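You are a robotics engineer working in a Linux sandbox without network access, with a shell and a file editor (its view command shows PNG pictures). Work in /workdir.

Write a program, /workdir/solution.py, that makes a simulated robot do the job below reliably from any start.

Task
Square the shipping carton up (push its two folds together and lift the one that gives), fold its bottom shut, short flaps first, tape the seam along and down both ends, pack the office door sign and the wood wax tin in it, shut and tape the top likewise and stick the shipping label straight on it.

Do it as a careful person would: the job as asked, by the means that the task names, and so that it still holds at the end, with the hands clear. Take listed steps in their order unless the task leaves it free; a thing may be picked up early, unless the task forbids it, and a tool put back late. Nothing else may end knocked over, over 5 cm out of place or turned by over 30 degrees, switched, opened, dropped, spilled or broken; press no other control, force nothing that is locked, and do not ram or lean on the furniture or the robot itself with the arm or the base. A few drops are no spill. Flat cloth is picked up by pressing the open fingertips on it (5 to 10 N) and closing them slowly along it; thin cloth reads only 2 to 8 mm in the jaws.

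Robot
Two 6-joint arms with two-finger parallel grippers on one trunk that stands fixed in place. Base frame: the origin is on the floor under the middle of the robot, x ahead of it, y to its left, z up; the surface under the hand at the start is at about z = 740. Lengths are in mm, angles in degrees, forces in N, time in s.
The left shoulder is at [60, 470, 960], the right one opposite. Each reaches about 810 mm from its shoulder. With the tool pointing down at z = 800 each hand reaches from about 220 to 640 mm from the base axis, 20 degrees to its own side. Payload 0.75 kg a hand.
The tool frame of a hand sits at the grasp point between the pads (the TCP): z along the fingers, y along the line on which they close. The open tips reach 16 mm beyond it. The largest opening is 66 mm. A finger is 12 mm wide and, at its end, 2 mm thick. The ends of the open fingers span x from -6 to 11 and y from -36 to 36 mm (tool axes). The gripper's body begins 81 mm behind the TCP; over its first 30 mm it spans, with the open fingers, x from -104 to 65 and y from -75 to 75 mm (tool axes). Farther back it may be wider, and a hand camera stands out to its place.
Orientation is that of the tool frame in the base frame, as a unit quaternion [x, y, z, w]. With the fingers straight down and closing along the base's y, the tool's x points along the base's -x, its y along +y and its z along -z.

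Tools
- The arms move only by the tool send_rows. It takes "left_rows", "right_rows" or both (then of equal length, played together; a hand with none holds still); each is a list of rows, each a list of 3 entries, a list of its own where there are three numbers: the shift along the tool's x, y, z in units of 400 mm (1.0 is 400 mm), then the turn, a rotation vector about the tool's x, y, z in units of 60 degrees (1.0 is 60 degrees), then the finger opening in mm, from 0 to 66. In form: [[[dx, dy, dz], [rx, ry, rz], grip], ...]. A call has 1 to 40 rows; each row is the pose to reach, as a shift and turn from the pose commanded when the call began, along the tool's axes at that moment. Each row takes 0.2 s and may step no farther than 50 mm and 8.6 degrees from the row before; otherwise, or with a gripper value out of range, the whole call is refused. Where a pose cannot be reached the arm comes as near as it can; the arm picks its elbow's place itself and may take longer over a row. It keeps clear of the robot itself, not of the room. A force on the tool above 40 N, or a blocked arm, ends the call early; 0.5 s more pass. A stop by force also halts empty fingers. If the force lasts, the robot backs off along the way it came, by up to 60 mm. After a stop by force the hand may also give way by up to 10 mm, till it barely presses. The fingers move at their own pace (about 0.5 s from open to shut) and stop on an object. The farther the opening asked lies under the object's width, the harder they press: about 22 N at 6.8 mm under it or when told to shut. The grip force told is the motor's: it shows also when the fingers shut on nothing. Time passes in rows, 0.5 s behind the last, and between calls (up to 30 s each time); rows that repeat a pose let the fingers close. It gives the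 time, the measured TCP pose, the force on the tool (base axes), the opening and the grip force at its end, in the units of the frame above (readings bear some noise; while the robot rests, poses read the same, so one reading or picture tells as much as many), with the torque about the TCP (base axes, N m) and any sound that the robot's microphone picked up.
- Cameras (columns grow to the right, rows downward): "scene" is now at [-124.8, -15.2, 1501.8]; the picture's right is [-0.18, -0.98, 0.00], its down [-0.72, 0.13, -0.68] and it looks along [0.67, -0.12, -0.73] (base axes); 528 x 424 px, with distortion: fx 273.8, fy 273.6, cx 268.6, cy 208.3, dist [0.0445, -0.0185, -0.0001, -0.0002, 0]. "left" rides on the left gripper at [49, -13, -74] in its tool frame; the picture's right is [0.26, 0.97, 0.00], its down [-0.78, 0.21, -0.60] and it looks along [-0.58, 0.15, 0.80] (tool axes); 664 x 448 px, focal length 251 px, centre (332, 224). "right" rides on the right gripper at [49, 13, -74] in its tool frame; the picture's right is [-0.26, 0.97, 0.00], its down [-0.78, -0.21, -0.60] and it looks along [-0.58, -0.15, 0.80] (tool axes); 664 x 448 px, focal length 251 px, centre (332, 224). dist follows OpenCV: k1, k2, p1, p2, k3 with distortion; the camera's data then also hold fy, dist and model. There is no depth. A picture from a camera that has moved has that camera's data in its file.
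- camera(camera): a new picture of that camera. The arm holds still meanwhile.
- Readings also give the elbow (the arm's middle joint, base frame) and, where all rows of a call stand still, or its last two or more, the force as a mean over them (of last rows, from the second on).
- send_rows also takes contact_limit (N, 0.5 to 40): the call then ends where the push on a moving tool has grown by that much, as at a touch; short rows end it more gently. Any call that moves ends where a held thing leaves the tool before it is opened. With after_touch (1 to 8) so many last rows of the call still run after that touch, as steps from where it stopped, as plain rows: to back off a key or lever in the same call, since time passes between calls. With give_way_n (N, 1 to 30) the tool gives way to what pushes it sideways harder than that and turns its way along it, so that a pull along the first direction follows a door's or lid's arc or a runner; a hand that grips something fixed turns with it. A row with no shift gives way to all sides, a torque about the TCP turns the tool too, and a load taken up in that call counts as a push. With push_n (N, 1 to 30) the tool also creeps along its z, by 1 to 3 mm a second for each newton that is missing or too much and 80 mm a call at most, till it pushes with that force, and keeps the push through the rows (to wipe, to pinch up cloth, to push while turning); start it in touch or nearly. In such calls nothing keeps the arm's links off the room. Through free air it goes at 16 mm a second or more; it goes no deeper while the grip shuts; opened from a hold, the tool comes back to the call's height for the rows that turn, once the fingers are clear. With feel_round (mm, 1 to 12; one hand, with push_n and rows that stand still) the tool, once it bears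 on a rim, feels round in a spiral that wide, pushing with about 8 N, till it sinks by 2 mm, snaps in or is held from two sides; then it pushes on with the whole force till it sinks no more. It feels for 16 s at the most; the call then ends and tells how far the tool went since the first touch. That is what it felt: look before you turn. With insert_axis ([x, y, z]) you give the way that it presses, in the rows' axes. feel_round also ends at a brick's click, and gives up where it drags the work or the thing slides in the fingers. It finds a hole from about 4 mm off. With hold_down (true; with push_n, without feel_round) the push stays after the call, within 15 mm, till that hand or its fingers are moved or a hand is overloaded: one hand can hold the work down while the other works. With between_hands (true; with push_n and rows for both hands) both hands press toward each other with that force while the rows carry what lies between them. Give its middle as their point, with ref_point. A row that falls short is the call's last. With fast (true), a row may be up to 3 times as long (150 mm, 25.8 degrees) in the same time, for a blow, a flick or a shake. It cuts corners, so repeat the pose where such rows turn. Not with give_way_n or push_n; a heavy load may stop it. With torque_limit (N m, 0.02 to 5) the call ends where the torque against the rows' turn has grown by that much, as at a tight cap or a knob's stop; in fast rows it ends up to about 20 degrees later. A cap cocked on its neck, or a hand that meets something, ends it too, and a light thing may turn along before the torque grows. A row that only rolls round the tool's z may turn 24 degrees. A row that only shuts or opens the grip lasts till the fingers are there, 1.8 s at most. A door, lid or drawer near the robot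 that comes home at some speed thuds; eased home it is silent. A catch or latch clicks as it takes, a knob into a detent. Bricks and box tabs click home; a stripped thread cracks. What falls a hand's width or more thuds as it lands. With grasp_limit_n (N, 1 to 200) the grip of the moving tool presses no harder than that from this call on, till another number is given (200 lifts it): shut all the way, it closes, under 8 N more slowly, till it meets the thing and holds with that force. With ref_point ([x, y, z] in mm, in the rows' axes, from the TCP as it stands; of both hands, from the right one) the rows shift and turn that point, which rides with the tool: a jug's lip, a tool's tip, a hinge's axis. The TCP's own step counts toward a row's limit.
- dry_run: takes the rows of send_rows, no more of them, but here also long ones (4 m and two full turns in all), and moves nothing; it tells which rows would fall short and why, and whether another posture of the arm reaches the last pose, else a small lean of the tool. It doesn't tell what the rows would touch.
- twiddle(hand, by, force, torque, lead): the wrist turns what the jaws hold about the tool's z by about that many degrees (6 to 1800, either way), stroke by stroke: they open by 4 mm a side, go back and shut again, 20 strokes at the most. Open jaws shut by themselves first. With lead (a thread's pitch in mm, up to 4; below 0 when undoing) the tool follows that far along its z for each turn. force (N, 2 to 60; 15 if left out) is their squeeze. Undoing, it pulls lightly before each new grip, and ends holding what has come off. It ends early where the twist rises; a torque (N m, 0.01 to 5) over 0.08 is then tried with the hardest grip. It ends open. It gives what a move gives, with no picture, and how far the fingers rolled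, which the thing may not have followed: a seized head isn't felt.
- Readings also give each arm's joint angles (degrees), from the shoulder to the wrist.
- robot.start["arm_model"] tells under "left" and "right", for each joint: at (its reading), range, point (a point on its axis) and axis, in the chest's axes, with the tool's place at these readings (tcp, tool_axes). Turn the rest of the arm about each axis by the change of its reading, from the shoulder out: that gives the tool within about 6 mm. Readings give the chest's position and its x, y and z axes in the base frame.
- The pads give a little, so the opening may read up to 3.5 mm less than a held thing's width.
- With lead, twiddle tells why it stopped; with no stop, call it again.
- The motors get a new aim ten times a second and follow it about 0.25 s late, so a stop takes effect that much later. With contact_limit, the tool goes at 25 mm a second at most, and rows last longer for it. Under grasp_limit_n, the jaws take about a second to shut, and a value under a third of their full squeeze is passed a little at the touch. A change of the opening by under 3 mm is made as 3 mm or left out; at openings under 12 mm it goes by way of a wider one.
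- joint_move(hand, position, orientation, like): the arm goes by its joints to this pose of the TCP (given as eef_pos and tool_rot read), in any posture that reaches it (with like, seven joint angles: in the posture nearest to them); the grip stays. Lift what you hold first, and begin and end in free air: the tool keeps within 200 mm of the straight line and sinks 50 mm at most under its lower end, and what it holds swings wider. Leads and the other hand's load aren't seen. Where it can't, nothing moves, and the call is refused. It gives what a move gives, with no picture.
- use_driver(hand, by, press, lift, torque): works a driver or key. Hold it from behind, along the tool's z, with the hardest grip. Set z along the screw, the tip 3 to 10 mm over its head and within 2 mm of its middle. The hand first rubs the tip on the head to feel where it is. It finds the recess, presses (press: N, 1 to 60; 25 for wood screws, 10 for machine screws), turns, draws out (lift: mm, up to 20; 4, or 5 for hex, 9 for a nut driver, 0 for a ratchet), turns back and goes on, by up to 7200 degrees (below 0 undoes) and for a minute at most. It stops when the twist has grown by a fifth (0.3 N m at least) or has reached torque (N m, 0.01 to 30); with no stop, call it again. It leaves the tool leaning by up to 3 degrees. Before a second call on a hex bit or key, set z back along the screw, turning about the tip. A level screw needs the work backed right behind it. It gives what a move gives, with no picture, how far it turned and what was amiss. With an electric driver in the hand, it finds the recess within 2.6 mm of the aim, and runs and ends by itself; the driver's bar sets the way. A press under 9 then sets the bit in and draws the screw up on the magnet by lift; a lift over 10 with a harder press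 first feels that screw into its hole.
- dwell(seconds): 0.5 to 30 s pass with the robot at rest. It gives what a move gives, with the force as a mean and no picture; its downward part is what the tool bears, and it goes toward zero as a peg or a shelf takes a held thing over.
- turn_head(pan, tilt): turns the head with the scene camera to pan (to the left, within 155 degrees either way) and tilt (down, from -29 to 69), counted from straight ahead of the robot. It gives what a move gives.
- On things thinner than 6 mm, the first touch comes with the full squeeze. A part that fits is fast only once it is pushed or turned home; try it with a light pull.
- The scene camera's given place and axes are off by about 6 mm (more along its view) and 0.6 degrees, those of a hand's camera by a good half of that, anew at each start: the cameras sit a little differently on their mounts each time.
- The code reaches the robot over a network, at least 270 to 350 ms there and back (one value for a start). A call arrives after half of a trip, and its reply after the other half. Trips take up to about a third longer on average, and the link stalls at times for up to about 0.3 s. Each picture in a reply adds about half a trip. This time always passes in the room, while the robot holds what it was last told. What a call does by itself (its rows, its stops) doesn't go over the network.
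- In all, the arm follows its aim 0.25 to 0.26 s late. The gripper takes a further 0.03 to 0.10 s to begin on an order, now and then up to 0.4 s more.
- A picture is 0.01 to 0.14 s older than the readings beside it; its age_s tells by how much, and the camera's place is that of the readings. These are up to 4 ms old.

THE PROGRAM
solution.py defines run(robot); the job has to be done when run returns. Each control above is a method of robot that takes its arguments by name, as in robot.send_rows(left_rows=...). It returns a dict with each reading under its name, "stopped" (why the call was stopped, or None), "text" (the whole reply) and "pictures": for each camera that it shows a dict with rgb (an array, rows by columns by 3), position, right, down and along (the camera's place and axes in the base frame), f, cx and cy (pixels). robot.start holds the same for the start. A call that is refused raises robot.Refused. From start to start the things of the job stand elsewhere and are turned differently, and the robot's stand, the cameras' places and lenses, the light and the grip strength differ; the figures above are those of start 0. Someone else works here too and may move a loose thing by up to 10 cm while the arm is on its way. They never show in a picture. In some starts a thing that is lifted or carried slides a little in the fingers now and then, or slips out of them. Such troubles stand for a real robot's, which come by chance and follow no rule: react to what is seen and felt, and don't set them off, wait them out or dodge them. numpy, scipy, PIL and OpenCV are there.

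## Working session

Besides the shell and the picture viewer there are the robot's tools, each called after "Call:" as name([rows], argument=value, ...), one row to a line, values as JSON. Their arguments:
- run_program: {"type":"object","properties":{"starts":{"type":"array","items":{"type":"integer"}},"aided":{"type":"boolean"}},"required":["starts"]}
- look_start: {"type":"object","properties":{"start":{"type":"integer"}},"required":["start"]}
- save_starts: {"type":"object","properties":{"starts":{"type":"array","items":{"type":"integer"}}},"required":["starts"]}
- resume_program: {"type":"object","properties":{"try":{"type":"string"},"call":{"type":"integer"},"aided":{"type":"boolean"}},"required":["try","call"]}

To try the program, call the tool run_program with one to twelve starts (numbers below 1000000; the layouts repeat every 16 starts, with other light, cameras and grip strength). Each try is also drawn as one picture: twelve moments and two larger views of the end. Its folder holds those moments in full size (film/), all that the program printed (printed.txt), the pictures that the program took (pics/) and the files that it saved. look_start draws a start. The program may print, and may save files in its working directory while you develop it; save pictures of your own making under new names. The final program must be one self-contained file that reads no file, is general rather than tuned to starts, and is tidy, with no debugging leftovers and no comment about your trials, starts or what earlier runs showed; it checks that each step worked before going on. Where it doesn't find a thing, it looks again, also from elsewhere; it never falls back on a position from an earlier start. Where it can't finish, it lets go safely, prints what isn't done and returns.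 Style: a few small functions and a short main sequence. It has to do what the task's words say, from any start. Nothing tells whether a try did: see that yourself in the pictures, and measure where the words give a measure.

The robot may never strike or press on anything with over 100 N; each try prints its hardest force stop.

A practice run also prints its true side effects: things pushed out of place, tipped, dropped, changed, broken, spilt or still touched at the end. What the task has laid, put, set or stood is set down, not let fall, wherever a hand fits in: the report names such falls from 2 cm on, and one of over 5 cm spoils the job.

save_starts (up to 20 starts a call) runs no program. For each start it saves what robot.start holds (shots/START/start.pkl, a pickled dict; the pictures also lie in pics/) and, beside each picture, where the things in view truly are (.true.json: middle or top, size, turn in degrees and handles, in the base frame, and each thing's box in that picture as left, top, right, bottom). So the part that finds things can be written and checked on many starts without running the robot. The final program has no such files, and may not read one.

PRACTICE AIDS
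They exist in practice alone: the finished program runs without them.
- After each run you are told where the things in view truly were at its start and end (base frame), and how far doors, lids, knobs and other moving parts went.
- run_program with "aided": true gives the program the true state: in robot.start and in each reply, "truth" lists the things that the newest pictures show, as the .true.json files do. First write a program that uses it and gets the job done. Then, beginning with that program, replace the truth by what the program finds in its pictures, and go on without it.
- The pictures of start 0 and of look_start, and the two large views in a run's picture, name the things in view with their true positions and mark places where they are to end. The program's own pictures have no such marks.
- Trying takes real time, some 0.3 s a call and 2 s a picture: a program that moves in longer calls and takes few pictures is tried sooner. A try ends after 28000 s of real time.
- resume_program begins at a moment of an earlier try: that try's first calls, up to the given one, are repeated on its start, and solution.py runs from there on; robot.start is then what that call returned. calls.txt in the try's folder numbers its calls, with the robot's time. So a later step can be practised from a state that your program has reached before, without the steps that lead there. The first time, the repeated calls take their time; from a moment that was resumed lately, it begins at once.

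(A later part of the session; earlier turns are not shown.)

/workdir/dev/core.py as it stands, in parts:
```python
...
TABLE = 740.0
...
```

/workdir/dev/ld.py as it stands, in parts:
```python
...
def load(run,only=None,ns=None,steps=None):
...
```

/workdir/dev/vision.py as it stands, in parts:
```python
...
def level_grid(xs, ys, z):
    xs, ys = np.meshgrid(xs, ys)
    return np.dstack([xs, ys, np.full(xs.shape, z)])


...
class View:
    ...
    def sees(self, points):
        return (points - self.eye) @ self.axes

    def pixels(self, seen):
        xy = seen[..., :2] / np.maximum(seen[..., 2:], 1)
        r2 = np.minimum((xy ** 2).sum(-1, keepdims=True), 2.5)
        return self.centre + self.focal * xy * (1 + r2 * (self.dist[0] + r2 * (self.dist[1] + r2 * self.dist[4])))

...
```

```bash
cd /workdir; cat dev/vision.py; cat dev/dbg.py dev/mk.py dev/s.sh dev/p.sh dev/show.py dev/sub.py dev/ld.py dev/fk.sh
```

```text
# ---------------------------------------------------------------- vision

def level_grid(xs, ys, z):
    xs, ys = np.meshgrid(xs, ys)
    return np.dstack([xs, ys, np.full(xs.shape, z)])


TABLE_TINT = V(.865, .985, 1.15)
TABLE_TOP = level_grid(np.arange(330, 650, 5), np.arange(-500, 340, 5), TABLE).reshape(-1, 3)


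class View:
    """A picture with the place and axes of its camera, and its colours."""

    def __init__(self, picture, name, q, error, gains=None):
        self.name, self.q = name, q
        self.given = V(*picture['position']), np.column_stack([picture[way] for way in ('right', 'down', 'along')])
        self.eye, self.axes = true_camera(self, error)
        self.focal, self.centre = V(picture['f'], picture.get('fy', picture['f'])), V(picture['cx'], picture['cy'])
        self.dist = picture.get('dist', np.zeros(5))
        rgb = cv2.GaussianBlur(picture['rgb'].astype(np.float32), (0, 0), .6)
        self.gains = self.white_balance(rgb) if gains is None else gains
        r, g, b = (rgb * self.gains).astype(np.float32).transpose(2, 0, 1)
        warm, red, light = (r - b) / (r + b + 20), (r - g) / (r + g + 20), (r + g + b) / 3
        rosy, table = (r - 2 * g + b) / (r + g + 30), (warm < -.05) & (light > 35)
        bare = self.at(light, TABLE_TOP)[self.at(table, TABLE_TOP) > .9]
        usual = np.median(bare) if len(bare) > 50 else 120
        white = (light > min(1.35 * usual, 225)) & (abs(warm) < .09)
        self.warm, self.light, self.table = warm, light, table
        self.colours = {
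            'card': (r - b, (warm > .07) & (red < .2), table),
            'wood': (r - b, (warm > .12) & (red > .15) & (red < .33), table),
            'gun': (r - b, (warm > .2) & (red > .17), warm < .15),
            'red': (rosy * 200, rosy > .19, rosy < .19),
            'lid': (g - b, (warm > .01) & (red < .085) & (light > .9 * usual), warm < .01),
            'paper': (light, white, ~white & (warm < .2)),
        }

    def white_balance(self, rgb):
        """The gains that give the bluest part of the table top its known tint."""
        seen = np.column_stack([self.at(rgb[..., k], TABLE_TOP) for k in range(3)])
        seen = seen[(seen.sum(1) > 150) & (seen.max(1) < 245)]
        if len(seen) < 100:
            return np.ones(3)
        warm = seen[:, 0] / seen[:, 2]
        tint = np.median(seen[warm < np.percentile(warm, 45)], 0)
        return np.clip(TABLE_TINT * tint.mean() / tint, .85, 1.15)

    def sees(self, points):
        return (points - self.eye) @ self.axes

    def pixels(self, seen):
        xy = seen[..., :2] / np.maximum(seen[..., 2:], 1)
        r2 = np.minimum((xy ** 2).sum(-1, keepdims=True), 2.5)
        return self.centre + self.focal * xy * (1 + r2 * (self.dist[0] + r2 * (self.dist[1] + r2 * self.dist[4])))

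    def sample(self, image, pixels):
        return map_coordinates(image.astype(np.float32), [pixels[..., 1], pixels[..., 0]], order=1)

    def at(self, image, points):
        return self.sample(image, self.pixels(self.sees(points)))

    def fit(self, colour, shape, guess, spread, radii):
        x, (count,) = refine([self], colour, lambda x: [[self.sees(solid) for solid in shape(x)]], guess, spread, radii)
        return x, count

    def bears_out(self, colour, solids):
        """The share of the solids' outline that has their colour within and another beyond."""
        contrast, inside, _ = self.colours[colour]
        seen = [self.sees(solid) for solid in solids]
        weights, normals = self.outline(seen)
        within, beyond = (self.pixels(weights @ np.vstack(seen)) + normals * k for k in (-2, 2))
        falls = self.sample(contrast / (self.light + 20), within) / 2 > self.sample(contrast / (self.light + 20), beyond)
        return self.sample(inside, within) @ falls / (len(falls) + 1)

    def outline(self, solids):
        """Points on the outline of convex solids (camera axes), as weights of their corners, and the outward ways."""
        flat = [self.focal * s[:, :2] / np.maximum(s[:, 2:], 1) for s in solids]
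        starts = np.cumsum([0] + [len(s) for s in solids])
        hulls, samples, normals = [], [], []
        for s, xy, start in zip(solids, flat, starts):
            if s[:, 2].min() < 8:
                continue
            ring = cv2.convexHull(xy.astype(np.float32), returnPoints=False).ravel()
            sides = xy[np.roll(ring, -1)] - xy[ring]
            lengths = np.hypot(*sides.T)
            out = sides[:, ::-1] * V(1, -1) / np.maximum(lengths, 1e-6)[:, None]
            hulls.append((out, (out * xy[ring]).sum(1)))
            for i, j, length, n in zip(ring, np.roll(ring, -1), lengths, out):
                count = min(int(length / 2.5 + .7), 20)
                samples += [(start + i, start + j, (k + .5) / count) for k in range(count)]
                normals += [n] * count
        weights, normals = np.zeros((len(samples), starts[-1])), np.reshape(normals, (-1, 2))
        for row, (i, j, t) in zip(weights, samples):
            row[[i, j]] = 1 - t, t
        seen = weights @ np.vstack(solids)
        free = np.ones(len(seen), bool)
        for step in (.03, 3):
            probe = self.focal * seen[:, :2] / seen[:, 2:] + normals * step
            for out, limit in hulls:
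                free &= (probe @ out.T - limit).max(1) > 0
        return weights[free], normals[free]

    def edges(self, solids, colour, radius):
        """The outline's points for which the picture shows an edge nearby, their outward ways and the edges' pixels."""
        contrast, inside, outside = self.colours[colour]
        weights, normals = self.outline(solids)
        steps = np.arange(-radius - 3, radius + 3.1, .5)
        line = self.pixels(weights @ np.vstack(solids))[:, None] + normals[:, None] * steps[:, None]
        fall = -gaussian_filter1d(self.sample(contrast, line), 1.2, order=1)
        fits = (self.sample(inside, line[:, 2:-10]) > .5) & (self.sample(outside, line[:, 11:-1]) > .5)
        peak = (fall[:, 6:-6] >= fall[:, 5:-7]) & (fall[:, 6:-6] > fall[:, 7:-5])
        score = fall[:, 6:-6] * fits * peak / (1 + (steps[6:-6] / radius) ** 2)
        found = np.flatnonzero(score.max(1, initial=0) > 1)
        k = score[found].argmax(1) + 6
        before, top, after = (fall[found, k + i] for i in (-1, 0, 1))
        shift = (before - after) / (before - 2 * top + after) / 4
        return weights[found], normals[found], line[found, k] + normals[found] * shift[:, None]


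def refine(views, colour, seen, guess, spread, radii):
    """Fits the values x, known to lie about spread from the guess, so that the outlines seen(x) meet the edges.

    seen(x) gives the solids in each view's camera axes. Also returns the number of edge points met in each view.
    """
    x, spread = V(*guess), V(*spread)
    for radius in radii:
        marks = [view.edges(solids, colour, radius) for view, solids in zip(views, seen(x))]

        def offsets(x):
            return [((view.pixels(weights @ np.vstack(solids)) - pixels) * normals).sum(1)
                    for view, solids, (weights, normals, pixels) in zip(views, seen(x), marks)]

        error = np.concatenate(offsets(x))
        slopes = np.column_stack([np.concatenate(offsets(x + nudge / 100)) - error for nudge in np.diag(spread)]) * 100
        step = np.zeros(len(x))
        for scale in np.geomspace(radius, max(radius / 6, .5), 8):
            trusted = slopes.T / (1 + ((error + slopes @ step) / scale) ** 2) / max(scale, 1.5) ** 2
            step = -np.linalg.solve(trusted @ slopes + np.eye(len(x)), trusted @ error + (x - guess) / spread)
        x = x + step * spread
    return x, [int((abs(e) < 1).sum()) for e in offsets(x)]


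def search(view, colour, shape, guess, reach, turns, cell=3):
    """Where, within reach of the guess (x, y, yaw, ...), the shape best covers its colour, and how well (up to 1)."""
    _, inside, outside = view.colours[colour]
    corners = np.vstack(shape(guess))
    z = corners[:, 2].mean()

    def shadow(points):
        return (view.eye + (points - view.eye) * (z - view.eye[2]) / (points[:, 2:] - view.eye[2]))[:, :2] - guess[:2]

    size, far = int(np.hypot(*shadow(corners).T).max() / cell * 1.1) + 6, int(reach / cell)
    grid = np.arange(-size - far, size + far + 1) * cell
    score = view.at(inside * 1. - outside, level_grid(guess[0] + grid, guess[1] + grid, z))
    best = -1, guess
    for turn in turns:
        x = V(*guess[:2], guess[2] + turn, *guess[3:])
        mask = np.zeros((2 * size + 1,) * 2, np.float32)
        for solid in shape(x):
            cv2.fillConvexPoly(mask, cv2.convexHull((shadow(solid) / cell + size).round().astype(np.int32)), 1)
        stencil = 2 * mask - cv2.dilate(mask, np.ones((9, 9)))
        _, match, _, place = cv2.minMaxLoc(cv2.matchTemplate(score, stencil / abs(stencil).sum(), cv2.TM_CCORR))
        x[:2] += (V(*place) - far) * cell
        best = max(best, (match, x), key=lambda option: option[0])
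    return best


# ---------------------------------------------------------------- shapes

def block(origin, *spans):
    """The corners of a block, given as (axis, from, to) three times."""
    (a, *da), (b, *db), (c, *dc) = spans
    return np.array([origin + a * i + b * j + c * k for i in da for j in db for k in dc])


def drum(centre, radius, *heights):
    ring = np.array([bearing(a) for a in range(0, 360, 15)]) * radius * 1.005
    return np.vstack([centre + ring + Z * z for z in heights])


def carton(shear, upper, lower):
    """Walls and flaps about the carton's middle: x along its length, z along its tube.

    The flaps' angles count inward, in the order: at -y, +x, +y, -x.
    """
    long, short = X * 110, bearing(shear) * 75
    folds = [-long - short, long - short, long + short, short - long]
    solids = []
    for k in range(4):
        middle, half = (folds[k] + folds[k - 3]) / 2, (110, 75)[k % 2]
        along = (folds[k - 3] - middle) / half
        out = V(along[1], -along[0], 0)
        solids.append(block(middle, (along, -half, half), (out, 0, 4), (Z, -50.5, 50.5)))
        for up, angle in ((Z, upper[k]), (-Z, lower[k])):
            way, face = up * cos(angle) - out * sin(angle), out * cos(angle) + up * sin(angle)
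            solids.append(block(middle + out * 2 + up * (50.5, 46.8)[k % 2], (along, 3 - half, half - 3), (way, 0, 76), (face, -2, 2)))
    return solids


def placed(solids, x, z=TABLE):
    return [solid @ rot(Z, x[2]).T + V(x[0], x[1], z) for solid in solids]


def lying(x):
    """The carton on a long wall: that wall's middle and yaw, and the shear."""
    centre = V(75 * cos(x[3]), 0, 4 + 75 * sin(x[3]))
    return placed([solid @ rot(X, 90).T + centre for solid in carton(x[3], [0] * 4, [0] * 4)], x)


def flat_carton(x):
    return lying(V(*x[:3], 2))


def inverted(x):
    """The carton standing on its open flaps: middle, yaw, shear and the upper flaps' angles."""
    return placed(carton(x[3], x[4:8], [0] * 4), x, TABLE + 126.5)


def upright(x):
    """The carton on its shut bottom: middle, yaw, shear and the top flaps' angles."""
    return placed(carton(x[3], x[4:8], [90] * 4), x, TABLE + 52.5)


def sign_shape(x):
    return placed([block(0, (X, -75, 75), (Y, -22.5, 22.5), (Z, 0, 24))], x)


def tin_shape(x):
    return placed([drum(0, 24, 26)], x)


def bevelled(x0, x1, y0, y1, z0, z1):
    return np.vstack([block(0, (X, x0, x1), (Y, y0 + k, y1 - k), (Z, z0 + 3 - k, z1 - 3 + k)) for k in (0, 3)])


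GUN_BODY = [drum(V(38, 8, 0), 54, -24, 25), bevelled(-151, -22, -28, -6.5, -15, 16)]
GUN_RED = [drum(V(41, 9, 0), 38.7, 21), bevelled(-152, -22, -28, -8.6, -14, 13)]


def gun_shape(x):
    return placed(GUN_BODY, x, TABLE + 29)


def label_shape(x, z=TABLE + 75):
    return placed([block(0, (X, -57, 57), (Y, -38, 38), (Z, 0, .2))], x, z)


# ---------------------------------------------------------------- calibration

SURVEY = {'left': [(300, 230, 930), (430, 120, 1000), (270, 60, 1040), (400, 10, 900),
                   (450, 200, 920), (330, -40, 960), (260, 130, 900), (380, 90, 1060)],
          'right': [(300, -130, 930), (450, -250, 1000), (280, -330, 1040), (440, -440, 900),
                    (420, -150, 920), (330, -420, 960), (250, -230, 900), (420, -300, 1060)]}


def survey_pose(hand, k, target):
    """A pose from which the hand's camera sees the target past the fingers, rolled further for each k."""
    p = V(*SURVEY[hand][k])
    q = inverse(hand, p, frame(target - p, Y), 1)
    R = forward(hand, V(*q[:5], 42 * k - 147))[1] @ rot(Y, 12)
    return (p, R, 0) if ease(hand, [(p, R)]) > 6 else None


def true_camera(view, error):
    """Where a picture was truly taken from, given the camera's error and, for a hand's camera, its arm's."""
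    eye, axes = view.given
    if view.name in HANDS:
        (p, R), (p2, R2) = forward(view.name, view.q), forward(view.name, view.q + error[6:12])
        eye, axes = p2 + error[12:] + R2 @ R.T @ (eye - p), R2 @ R.T @ axes
    return eye + axes @ error[:3], axes @ turn_by(error[3:6])


def solve_errors(views, flat):
    """The errors of the cameras and arms that make all views agree on the flat carton, and the edge points met."""
    def errors(x):
        return {'scene': x[3:9], 'left': x[9:24], 'right': x[24:]}

    def seen(x):
        solids, cameras = flat_carton(x), [true_camera(view, errors(x)[view.name]) for view in views]
        return [[(solid - eye) @ axes for solid in solids] for eye, axes in cameras]

    spread = [30, 30, 3, 6, 6, 9, .6, .6, .6] + [3, 3, 4, .4, .4, .4, .6, .4, .4, 2.5, 2.5, 3.5, 4, 4, 3] * 2
    x, counts = refine(views, 'card', seen, np.r_[flat, np.zeros(36)], spread, (50, 35, 20, 10, 5, 3, 2))
    return errors(x), counts


# ---------------------------------------------------------------- DEV ONLY
import pickle as _pk, base64 as _b64, traceback as _tb, json as _js
np.set_printoptions(precision=1, suppress=True, linewidth=190)
class _D: n=0; log={}; out=open('log.txt','w'); pics=[]; truth=None; t=0; known={}; step=0
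def P_(*a): print(*a,file=_D.out,flush=True)
def T(name):
    for x in _D.truth or []:
        if x['name']==name: return x
def I_(v): return '['+' '.join('%d'%round(float(x)) for x in v)+']'
def tstate():
    o=[]
    for x in _D.truth or []:
        n=x['name']
        if n.startswith('shipping carton'):
            n=''.join(w[0] for w in n.split()[2:]) if 'back' not in n else 'B'+''.join(w[0] for w in n.split()[3:])
            if 'now' in x:
                if abs(x['now'])>1 and n not in('Bw','rw') and not(n.endswith('bf') and _D.step>6 and x['now']>86): o.append('%s=%.0f'%(n,x['now']))
            elif n=='': o.append('C%s y%.0f t%s'%(I_(x['centre']),x['yaw'],x.get('tilt')))
    return ' '.join(sorted(o))
_call=Bot.call
def call(self,name,**a):
    r=_call(self,name,**a); _D.n+=1; _D.t=r.get('clock',_D.t)
    if r.get('truth'):
        _D.truth=r['truth']
        for x in r['truth']:
            if x['name'] in ('office door sign','wood wax tin','red tape gun','label feeder','leaflet','shipping label'):
                old=_D.known.get(x['name'])
                if old is not None and norm(V(*x['centre'])-old)>8 and not any(a.grip<1 for a in self.arms.values()) and (x['name'] in('label feeder','leaflet') or x['centre'][2]<775): P_('   MOVED',x['name'],I_(old),I_(x['centre']),x.get('tilt'))
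                _D.known[x['name']]=V(*x['centre'])
    if name=='camera':
        _D.pics.append((_D.n,a['camera'],{k:v for k,v in r['pictures'][a['camera']].items() if k!='rgb'},{h:dict(x.__dict__) for h,x in self.arms.items()},_D.truth,dict(errors=self.errors,gains=self.gains.get(a['camera']),bench=_bs(_D.bench),step=_D.step)))
        cv2.imwrite('p%03d_%s.png'%(_D.n,a['camera']),r['pictures'][a['camera']]['rgb'][:,:,::-1])
        if _D.step: P_('#%d pic %s'%(_D.n,a['camera']))
    ex=[l for l in r['text'].split('\n') if not l.startswith(('left_','right_','chest','head','clock','left joints','right joints','taken','stops so','stopped'))]
    if ex: P_('   !',' | '.join(ex)[:200])
    return r
Bot.call=call
_play=Bot.play
def play(self,dense,options):
    st=_play(self,dense,options)
    s='#%d %.0fs %s'%(_D.n,_D.t,next((f.name for f in _tb.extract_stack()[::-1] if f.name not in('play','push_on','move','fly','hover','rest','grip','settle','go','take','let_go')),''))
    for h in dense:
        a=self.arms[h]; m=-a.miss()
        s+=' %s%s e%s F%s w%.0f'%(h[0].upper(),I_(a.pose[0]),I_(m[:3]),I_(a.force),a.width)
    if _D.step: P_(s,('STOP '+st[11:70]) if st else '',tstate())
    return st
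Bot.play=play
def _pv(p): return None if p is None else (*p.values,p.o[2])
def _vp(v): return None if v is None else Pose(*v)
def _bs(b): return dict(edge=b.edge,site=_pv(b.site),box=_pv(b.box),shape=b.shape and b.shape.__name__,state=b.state,grip=b.grip,things=[(_pv(t.place),_pv(t.home),t.held) for t in b.things])
def _restore(b,s):
    b.edge,b.site,b.box,b.shape,b.state,b.grip=s['edge'],_vp(s['site']),_vp(s['box']),s['shape'] and globals()[s['shape']],s['state'],s['grip']
    for t,(p,h,held) in zip(b.things,s['things']): t.place,t.home,t.held=_vp(p),_vp(h),held
def _mark(bot,bench):
    _D.log[_D.n]=_pk.dumps(({h:a.__dict__ for h,a in bot.arms.items()},bot.errors,bot.gains,_bs(bench),_D.n,_D.step))
    _pk.dump(_D.log,open('states.pkl','wb')); _pk.dump(_D.pics,open('pics.pkl','wb'))
def tbox():
    c=T('shipping carton inside'); a,b=T('shipping carton'),T('shipping carton back wall')
    if a and b and a.get('tilt',0)>60: return (V(*a['centre'])+V(*b['centre']))[:2]/2,a['yaw']
    if a and a.get('tilt',0)<30 and c: return (V(*c['top'])+bearing(c['yaw']+90)*45)[:2],c['yaw']
_sc=Bench.sight_carton
def sight_carton(self,view,states,guess,reach,turns):
    m,shape,x=r=_sc(self,view,states,guess,reach,turns); t=tbox()
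    P_('   CARTON %s %.2f'%(shape.__name__,m),I_(x),'err '+I_([*(x[:2]-t[0]),wrap(x[2]-t[1],180)]) if t else '',tstate())
    return r
Bench.sight_carton=sight_carton
_TN={'door sign':'office door sign','wax tin':'wood wax tin','tape gun':'red tape gun','label':'shipping label'}
_sight=Thing.sight
def sight(self,view,guess,reach,turns):
    p=_sight(self,view,guess,reach,turns); t=T(_TN[self.name]); m=search(view,self.colour,self.shape,guess,reach,turns if len(self.turns)>1 else [0])[0]
    P_('   SIGHT',self.name,view.name,'%.2f'%m,p and I_(p.values),'err '+str(V(*(p.o[:2]-t['centre'][:2]),wrap(p.yaw-t['yaw']-90*(self.name=='label'),180)*(self.name!='wax tin'))) if p and t else t and t['centre'])
    return p
Thing.sight=sight
_sg=sight_grip
def sight_grip(bot,bench):
    try: _sg(bot,bench)
    finally:
        g=T('red tape gun'); e=''
        if g:
            (p,R),(A,pt)=bot.right.pose,gun_grip(bench.grip); e=R.T@(p-R@A.T@pt-V(*g['centre']))
        P_('   GRIP',bench.grip,e)
_go=Taper.go
def go(self,*a,**k):
    r=_go(self,*a,**k); t=tbox(); P_('   roller',a[:2],I_(r),'box moved '+I_([*self.bench.box.local(V(*t[0],0))[:2],wrap(t[1]-self.bench.box.yaw,180)]) if t else ''); return r
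Taper.go=go
CAMP={'left':V(49,-13,-74),'right':V(49,13,-74)}
def camaxes(h):
    s=1 if h=='left' else -1
    a=unit(V(-.58,.15*s,.8)); r=unit(V(.26*s,.97,0)); r=unit(r-a*(r@a)); return np.column_stack([r,np.cross(a,r),a])
def dview(h,eye,target,up):
    a=unit(target-eye); r=unit(np.cross(a,up)); R=np.column_stack([r,np.cross(a,r),a])@camaxes(h).T
    return eye-R@CAMP[h],R
def look(b,h,eye,target):
    opts=[]
    for a in range(0,360,30):
        d=unit(target-eye); up=rot(d,a)@unit(np.cross(d,Y+X*.1)); p=dview(h,eye,target,up); opts.append((min(ease(h,[p]),20)+min(p[0][2]-TIP-780,0)+min((p[0]+p[1]@V(-104,0,-95))[2]-800,0)-norm(turn_of(p[1].T@b.arms[h].aim[1]))/30,p))
    e,p=max(opts,key=lambda o:o[0])
    if e>-3: b.fly(**{h:p}); b.view(h); b.move(**{h:(b.arms[h].aim[0]+Z*80,)})
def run(robot):
    st=robot.start; extra=0
    if 'left_eef_pos' not in st:
        st=robot.dwell(seconds=.5); extra=1; r0=robot
        class W:
            start=st
            def __getattr__(s,k): return getattr(r0,k)
        robot=W()
    bot=Bot(robot); bench=_D.bench=Bench(bot); _D.truth=st.get('truth')
    if globals().get('RESUME'):
        arms,bot.errors,bot.gains,s,_D.n,_D.step=_pk.loads(_b64.b64decode(RESUME)); _D.n+=extra; _restore(bench,s)
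        for h in HANDS: bot.arms[h].__dict__.update(arms[h])
    steps=plan(bench); out=[]
    try:
        while _D.step<min(len(steps),globals().get('LAST',99)):
            name,step,*args=steps[_D.step]; _mark(bot,bench); P_('=== %d %s #%d %.0fs'%(_D.step,name,_D.n,_D.t))
            def logged(*a):
                try: step(*a)
                except Trouble as t: P_('*** TROUBLE',t); raise
            if not persist(bot,bench,logged,*args): print('FAILED at',name); P_('*** FAILED'); break
            _D.step+=1
    except Exception:
        P_(_tb.format_exc()); print(_tb.format_exc()[-600:])
    _mark(bot,bench); P_('=== end %d #%d %.0fs'%(_D.step,_D.n,_D.t)); print('step',_D.step,'%.0fs'%_D.t)
import sys,glob,pickle,base64,os
# mk.py LAST [run call] | mk.py final
a=sys.argv[1:]
open('/workdir/solution.py','w').write('def run(robot): raise SystemExit("build failed")')
parts=[p for p in open('/workdir/dev/parts.txt').read().split()]
src=''.join(open('/workdir/dev/'+p).read() for p in parts+['dbg.py']*(a[0]!='final'))
if a[0]!='final': src+='\nLAST=%s\n'%a[0]
if len(a)>1:
    run=sorted(glob.glob('/workdir/runs/'+a[1]+'*'))[-1]
    src+='\nRESUME=%r\n'%base64.b64encode(pickle.load(open(run+'/states.pkl','rb'))[int(a[2])]).decode()
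    print(run)
open('/workdir/solution.py','w').write(src); compile(src,'s','exec')
# s.sh run [pattern]: summary lines of all starts of a run
for r in /workdir/runs/$1_*; do echo "## $(basename $r)"; grep -E "${2:-^===|TROUBLE|FAILED|STOP|MOVED|Error|CARTON}" $r/log.txt | sed 's/  */ /g' | cut -c1-${3:-170}; done
# p.sh run_start from to: log lines between two call numbers
r=$(ls -d /workdir/runs/$1* | head -1); awk -v a=$2 -v b=$3 '/^#[0-9]/{n=substr($1,2)+0} n>=a&&n<=b' $r/log.txt | sed 's/  */ /g' | grep -v "${5:-pic }" | cut -c1-${4:-190}
import sys,glob,os,pickle,numpy as np
from PIL import Image, ImageDraw
sys.path.insert(0,'/workdir/dev'); from ov import proj
# show.py [run] [slice|n1,n2] [cols] [scale]
a=sys.argv[1:]
runs=sorted(glob.glob('/workdir/runs/*'))
run=runs[-1] if not a or a[0]=='-' else [r for r in runs if a[0] in os.path.basename(r)][-1]
ps=pickle.load(open(run+'/pics.pkl','rb'))
if len(a)>1 and a[1]!='-':
    ps=eval('ps[%s]'%a[1]) if ':' in a[1] else [p for p in ps if p[0] in [int(x) for x in a[1].split(',')]]
cols=int(a[2]) if len(a)>2 else 3; sc=float(a[3]) if len(a)>3 else 0.7
w,h=int(664*sc),int(448*sc)
W=Image.new('RGB',(w*cols,h*((len(ps)+cols-1)//cols)))
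for k,(n,name,c,*_) in enumerate(ps):
    im=Image.open(run+'/p%03d_%s.png'%(n,name)).convert('RGB').point(lambda v:255*(v/255)**.8)
    if name=='scene':
        u,v=proj(c,[[float(os.environ.get('CX',400)),float(os.environ.get('CY',-130)),float(os.environ.get('CZ',880))]])[0]; s=c['f']*float(os.environ.get('ZM',.45))
        im=im.crop((int(u-s),int(v-s*.675),int(u+s),int(v+s*.675)))
    elif c['down'][2]>0: im=im.rotate(180)
    im=im.resize((w,h),Image.LANCZOS)
    ImageDraw.Draw(im).text((3,3),'%d %s'%(n,name),fill=(255,255,0))
    W.paste(im,((k%cols)*w,(k//cols)*h))
W.save('/tmp/m.png'); print(run,len(ps))
def sub(f,*pairs):
    f='/workdir/dev/'+f; s=open(f).read()
    for a,b in zip(pairs[::2],pairs[1::2]):
        assert s.count(a)==1,(f,a,s.count(a)); s=s.replace(a,b)
    open(f,'w').write(s)
def cut(f,a,b,new):
    f='/workdir/dev/'+f; s=open(f).read(); assert s.count(a)==1,(a,s.count(a)); i=s.index(a); j=s.index(b,i+1) if b else len(s)
    open(f,'w').write(s[:i]+new+s[j:])
import sys,glob,json,pickle,os,time; sys.path.insert(0,'/workdir/dev')
exec(''.join(open('/workdir/dev/'+p).read() for p in open('/workdir/dev/parts.txt').read().split()))
exec('def draw'+open('/workdir/dev/vt.py').read().split('def draw')[1])
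np.set_printoptions(precision=1,suppress=True,linewidth=170)
def load(run,only=None,ns=None,steps=None):
    run=sorted(glob.glob('/workdir/runs/'+run))[-1] if '/' not in run else run
    out=[]
    for n,name,c,arms,truth,x in pickle.load(open(run+'/pics.pkl','rb')):
        if only and name not in only or ns and n not in ns or steps and x['step'] not in steps: continue
        c=dict(c); c['rgb']=cv2.imread(run+'/p%03d_%s.png'%(n,name))[:,:,::-1]
        v=View(c,name,arms[name]['q'] if name in HANDS else None,x['errors'][name],x['gains']); v.rgb=c['rgb']; v.n=n; v.arms=arms; v.th={t['name']:t for t in truth or []}; v.x=x; v.run=run
        b=x['bench']['box']; v.box=b and Pose(*b); out.append(v)
    return out
cd /workdir/dev; (python3 fake.py 0 1 2 3 4 5 6 7 > /tmp/f1 2>&1 & python3 fake.py 8 9 10 11 12 13 14 15 > /tmp/f2 2>&1; wait); cat /tmp/f1 /tmp/f2 | sed "s/'//g; s/  */ /g; s/: //g" | paste -sd' ' | sed 's/ \([0-9]* edge\)/\n\1/g' | cut -c1-330
```

```bash
cd /workdir/dev; python3 - <<'E'
import json
L=json.load(open('layouts.json'))
print(type(L), list(L)[:3] if isinstance(L,dict) else '')
it=L.items() if isinstance(L,dict) else enumerate(L)
for k,v in it: print(k, str(v)[:330])
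E
cat fake.py; sh s.sh 066 'MOVED|48 N|make room' 120 | head -40
```

```text
<class 'list'> 
0 [236.0, [[359.0, 60.0, 87.0], [353.0, 209.0, 32.0], [443.0, -514.0, 5.0], [562.0, 62.0, 14.0], [500.97114317029974, -161.5, -120.0]]]
1 [244.0, [[424.0, 276.0, -89.0], [318.0, 128.0, 43.0], [460.0, -479.0, 17.0], [603.0, 140.0, -10.0], [394.93832906395585, -138.64488196906754, -87.0]]]
2 [226.0, [[345.0, 70.0, 39.0], [294.0, 224.0, 10.0], [450.0, -567.0, 7.0], [480.0, 108.0, -13.0], [355.46666218300805, -152.35314297038656, -75.0]]]
3 [274.0, [[368.0, 7.0, 87.0], [475.0, -27.0, -56.0], [492.0, -563.0, 14.0], [505.0, 170.0, -12.0], [494.4459753267812, -209.9604490731896, -81.0]]]
4 [236.0, [[396.0, 79.0, 88.0], [425.0, 205.0, 71.0], [495.0, -493.0, 17.0], [539.0, 96.0, -16.0], [395.8903822616921, -148.86095868151438, -86.0]]]
5 [272.0, [[423.0, 37.0, -43.0], [500.0, 220.0, -74.0], [465.0, -586.0, 0.0], [585.0, 96.0, -7.0], [499.1732232551449, -171.41359520805548, -79.0]]]
6 [320.0, [[460.0, -29.0, -26.0], [385.0, 156.0, -89.0], [534.0, -641.0, 24.0], [550.0, 151.0, -25.0], [546.7975432332819, -247.90576474687262, -108.0]]]
7 [234.0, [[330.0, 81.0, 8.0], [567.0, 235.0, -64.0], [477.0, -532.0, 20.0], [536.0, 91.0, 6.0], [387.93832906395585, -161.64488196906754, -87.0]]]
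8 [288.0, [[406.0, 142.0, -7.0], [423.0, 258.0, -49.0], [525.0, -460.0, -5.0], [599.0, 179.0, -27.0], [400.7975432332819, -87.09423525312737, -72.0]]]
9 [226.0, [[335.0, 72.0, 10.0], [390.0, 204.0, 66.0], [476.0, -457.0, 11.0], [545.0, 128.0, 21.0], [416.0337140183366, -99.84327328747685, -73.0]]]
10 [298.0, [[439.0, 135.0, 1.0], [360.0, 17.0, -78.0], [552.0, -541.0, 15.0], [595.0, 135.0, -36.0], [501.4604839123025, -148.70476638965462, -128.0]]]
11 [230.0, [[393.0, 158.0, -7.0], [447.0, 309.0, 81.0], [477.0, -451.0, 30.0], [560.0, 192.0, 10.0], [456.1732232551449, -56.41359520805548, -79.0]]]
12 [232.0, [[384.0, 41.0, -4.0], [342.0, 157.0, -52.0], [439.0, -516.0, 10.0], [520.0, 160.0, 0.0], [420.0, -105.0, -90.0]]]
13 [328.0, [[474.0, 88.0, 19.0], [444.0, 184.0, -67.0], [549.0, -580.0, 0.0], [640.0, 133.0, -18.0], [469.46666218300805, -146.35314297038656, -75.0]]]
14 [222.0, [[349.0, 54.0, -11.0], [335.0, -47.0, 79.0], [456.0, -607.0, 8.0], [535.0, 46.0, -27.0], [492.8466529153356, -235.12279744547394, -103.0]]]
15 [224.0, [[339.0, 63.0, -7.0], [290.0, 171.0, 12.0], [372.0, -580.0, 20.0], [505.0, 130.0, -12.0], [343.31634888554936, -142.18583200498813, -80.0]]]
# offline check of reach, joint margins and row limits over the 16 layouts, with perfect perception
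import sys,glob,json,traceback,collections
exec(''.join(open('/workdir/dev/'+p).read() for p in open('/workdir/dev/parts.txt').read().split()))
np.set_printoptions(precision=1,suppress=True,linewidth=170)
DB=json.load(open('/workdir/dev/layouts.json'))
def truths(d):
    th={}
    for f in glob.glob(d+'/pics/000*.true.json'):
        for x in json.load(open(f))['things']: th[x['name']]=x
    return th
def where(): return next((f.name for f in traceback.extract_stack()[::-1] if f.name not in('where','reply','send_rows','joint_move','call','play','push_on','move','fly','hover','rest','grip','settle','go','take','let_go','resync','close_in','<lambda>')),'')
def why(h,p,R):
    q=inverse(h,p,R,1); o=[(spare_reach(h,p,R)/2,'reach'),(q[4]-8,'straight')]+[(q[k]-LOW[k],'q%d-'%k) for k in range(6)]+[(HIGH[k]-q[k],'q%d+'%k) for k in range(6)]
    v,n=min(o); return v,n+'@%d'%p[2]
class Fake:
    class Refused(Exception): pass
    def __init__(s):
        s.pose={h:REST[h] for h in HANDS}; s.w=dict(left=66,right=66); s.worst=collections.defaultdict(lambda:(99,'')); s.t=0; s.start=s.reply()
    def reply(s,stopped=None):
        r=dict(stopped=stopped,text=''); s.t+=.85
        for h in HANDS:
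            p,R=s.pose[h]; r.update({h+'_eef_pos':p,h+'_tool_rot':Rotation.from_matrix(R).as_quat(),h+'_joint angles':np.insert(inverse(h,p,R,1),2,0),h+'_force':[0,0,0],h+'_width':max(s.w[h],3)})
        return r
    def send_rows(s,**a):
        s.t+=.2*len(a.get('left_rows') or a['right_rows'])
        for h in HANDS:
            if h+'_rows' in a:
                p,R=s.pose[h]; last=np.zeros(3),np.zeros(3); P=[(p,R)]
                for d,r,g in a[h+'_rows']:
                    d,r=V(*d)*400,V(*r)*60
                    if norm(d-last[0])>50 or max(norm(r-last[1]),norm(turn_of(turn_by(last[1]).T@turn_by(r))))>8.6: print('   ROW',where(),h,norm(d-last[0]),norm(r-last[1]))
                    last=d,r; P.append((p+R@d,R@turn_by(r))); s.w[h]=g
                    if 'contact_limit' in a and (P[-1][0]+TIP*P[-1][1][:,2])[2]<744: P[-1]=(P[-1][0]+Z*(744-(P[-1][0]+TIP*P[-1][1][:,2])[2]),P[-1][1]); s.pose[h]=P[-1]; return s.reply('touch')
                s.pose[h]=P[-1]; k=where()+':'+h[0]; s.worst[k]=min(s.worst[k],min(why(h,*p) for p in P[1:]),(ease(h,P[1:])+.01,'flip'))
        return s.reply()
    def joint_move(s,hand,position,orientation,like): s.pose[hand]=V(*position),Rotation.from_quat(orientation).as_matrix(); return s.reply()
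    def dry_run(s,**a): return dict(text='')
    def dwell(s,seconds): s.t+=seconds; return s.reply()
Bot.view=lambda s,n:None
def take(s,bot): bot.grip(**{s.hand:0}); s.held=True
Thing.take=take; Thing.still_held=lambda s,b:s.held
Bench.find=lambda s,t,v=None:(v is None and t is not s.gun and s.bot.rest(),t.place)[1]
Bench.close_in=lambda s,t,hover:(s.bot.fly(**{t.hand:hover(t.place)}),t.place)[1]
Bench.hover=lambda s,**g:s.bot.fly(**g)
Bench.carton=lambda s,*a,clear=True,**k:(clear and s.bot.rest(),s.box)[1]
Bench.free_spot=lambda s,t:Pose(400 if t is s.sign else 300,340 if t is s.tin else 290,0)
P_=lambda *a:print('  ',*a); sight_grip=lambda *a:None; look=lambda *a:None
def after(name,f):
    g=globals()[name]
    def h(bot,bench,*a): b=bench.box; g(bot,bench,*a); bench.box=b; f(bench,*a)
    globals()[name]=h
def setb(b,shape,state,p=None): b.shape,b.state,b.box=shape,V(*state),(p or b.box).at(TOPS[shape])
after('drag',lambda b,g:(print('   drag',b.box.values,'->',g.values,'%.0f %.0f'%(opening_room(b.box,b.obstacles(),b.edge),opening_room(g,b.obstacles(),b.edge))),setb(b,lying,[2],g)))
after('square_up',lambda b:setb(b,lying,[65]))
after('stand_up',lambda b:setb(b,inverted,(65,0,0,0,0),b.site))
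after('carry',lambda b,g,*a:setb(b,b.shape,OPEN,g))
after('lay_tape',lambda b:setb(b,b.shape,SHUT))
after('swivel',lambda b,g:setb(b,inverted,SHUT,g))
after('roll_over',lambda b,g:setb(b,upright,OPEN,g))
tot=collections.defaultdict(list)
for s in [int(x) for x in sys.argv[1:]] or range(16):
    f=Fake(); bot=Bot(f); b=Bench(bot); b.edge,L=DB[s]; b.site=Pose(max(340,b.edge+75),-90,-41)
    for t,x in zip(b.things,L): t.place=Pose(*x)
    setb(b,lying,[2],Pose(*L[4]))
    print(s,'edge',b.edge)
    for name,step,*args in plan(b)[2:]:
        try: step(bot,b,*args)
        except Trouble as t: print('   TROUBLE',name,t)
    print('   %.0fs'%f.t,' '.join('%s=%d(%s)'%(k,round(v[0]),v[1]) for k,v in f.worst.items() if v[0]<4))
## 066_start0
=== 2 make room #47 109s
*** TROUBLE stopped in row 5 (left hand): the force on the tool passed its limit at 48 N (the readings are from after th
*** TROUBLE stopped in row 1 (right hand): the force on the tool passed its limit at 48 N (the readings are from after t
## 066_start10
=== 2 make room #46 108s
## 066_start13
=== 2 make room #46 108s
## 066_start15
=== 2 make room #39 81s
## 066_start2
=== 2 make room #39 84s
## 066_start8
=== 2 make room #44 100s
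```

```bash
cd /workdir/dev; cat > /tmp/fs.py <<'E'
from ld import *
ims=[]
for s in (0,2,8,10,13,15):
    v=load('066_start%d'%s,only=['scene'],steps=[1])[0]
    xs,ys=np.arange(200,760,2),np.arange(-100,620,2)
    g=level_grid(xs,ys,TABLE); px=v.pixels(v.sees(g)).astype(np.float32)
    im=cv2.remap(np.ascontiguousarray(v.rgb),px[...,0],px[...,1],cv2.INTER_LINEAR)
    im=np.ascontiguousarray(im.transpose(1,0,2)[::-1,::-1])
    for y in (245,400): cv2.line(im,(int((618-y)/2),0),(int((618-y)/2),280),(255,255,0),1)
    ims.append(im)
cv2.imwrite('/tmp/m.png',np.vstack([np.hstack(ims[:3]),np.hstack(ims[3:])])[:,:,::-1])
E
python3 /tmp/fs.py 2>&1 | tail -3 || true; ls /tmp/m.png; PYTHONPATH=/workdir/dev python3 /tmp/fs.py
```

```text
  File "/tmp/fs.py", line 1, in <module>
    from ld import *
ModuleNotFoundError: No module named 'ld'
/tmp/m.pngTraceback (most recent call last):
  File "/tmp/fs.py", line 1, in <module>
    from ld import *
  File "/workdir/dev/ld.py", line 2, in <module>
    exec(''.join(open('/workdir/dev/'+p).read() for p in open('/workdir/dev/parts.txt').read().split()))
    ~~~~^^^^^^^^^^^^^^^^^^^^^^^^^^^^^^^^^^^^^^^^^^^^^^^^^^^^^^^^^^^^^^^^^^^^^^^^^^^^^^^^^^^^^^^^^^^^^^^^
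  File "<string>", line 1, in <module>
ModuleNotFoundError: No module named 'cv2'
```

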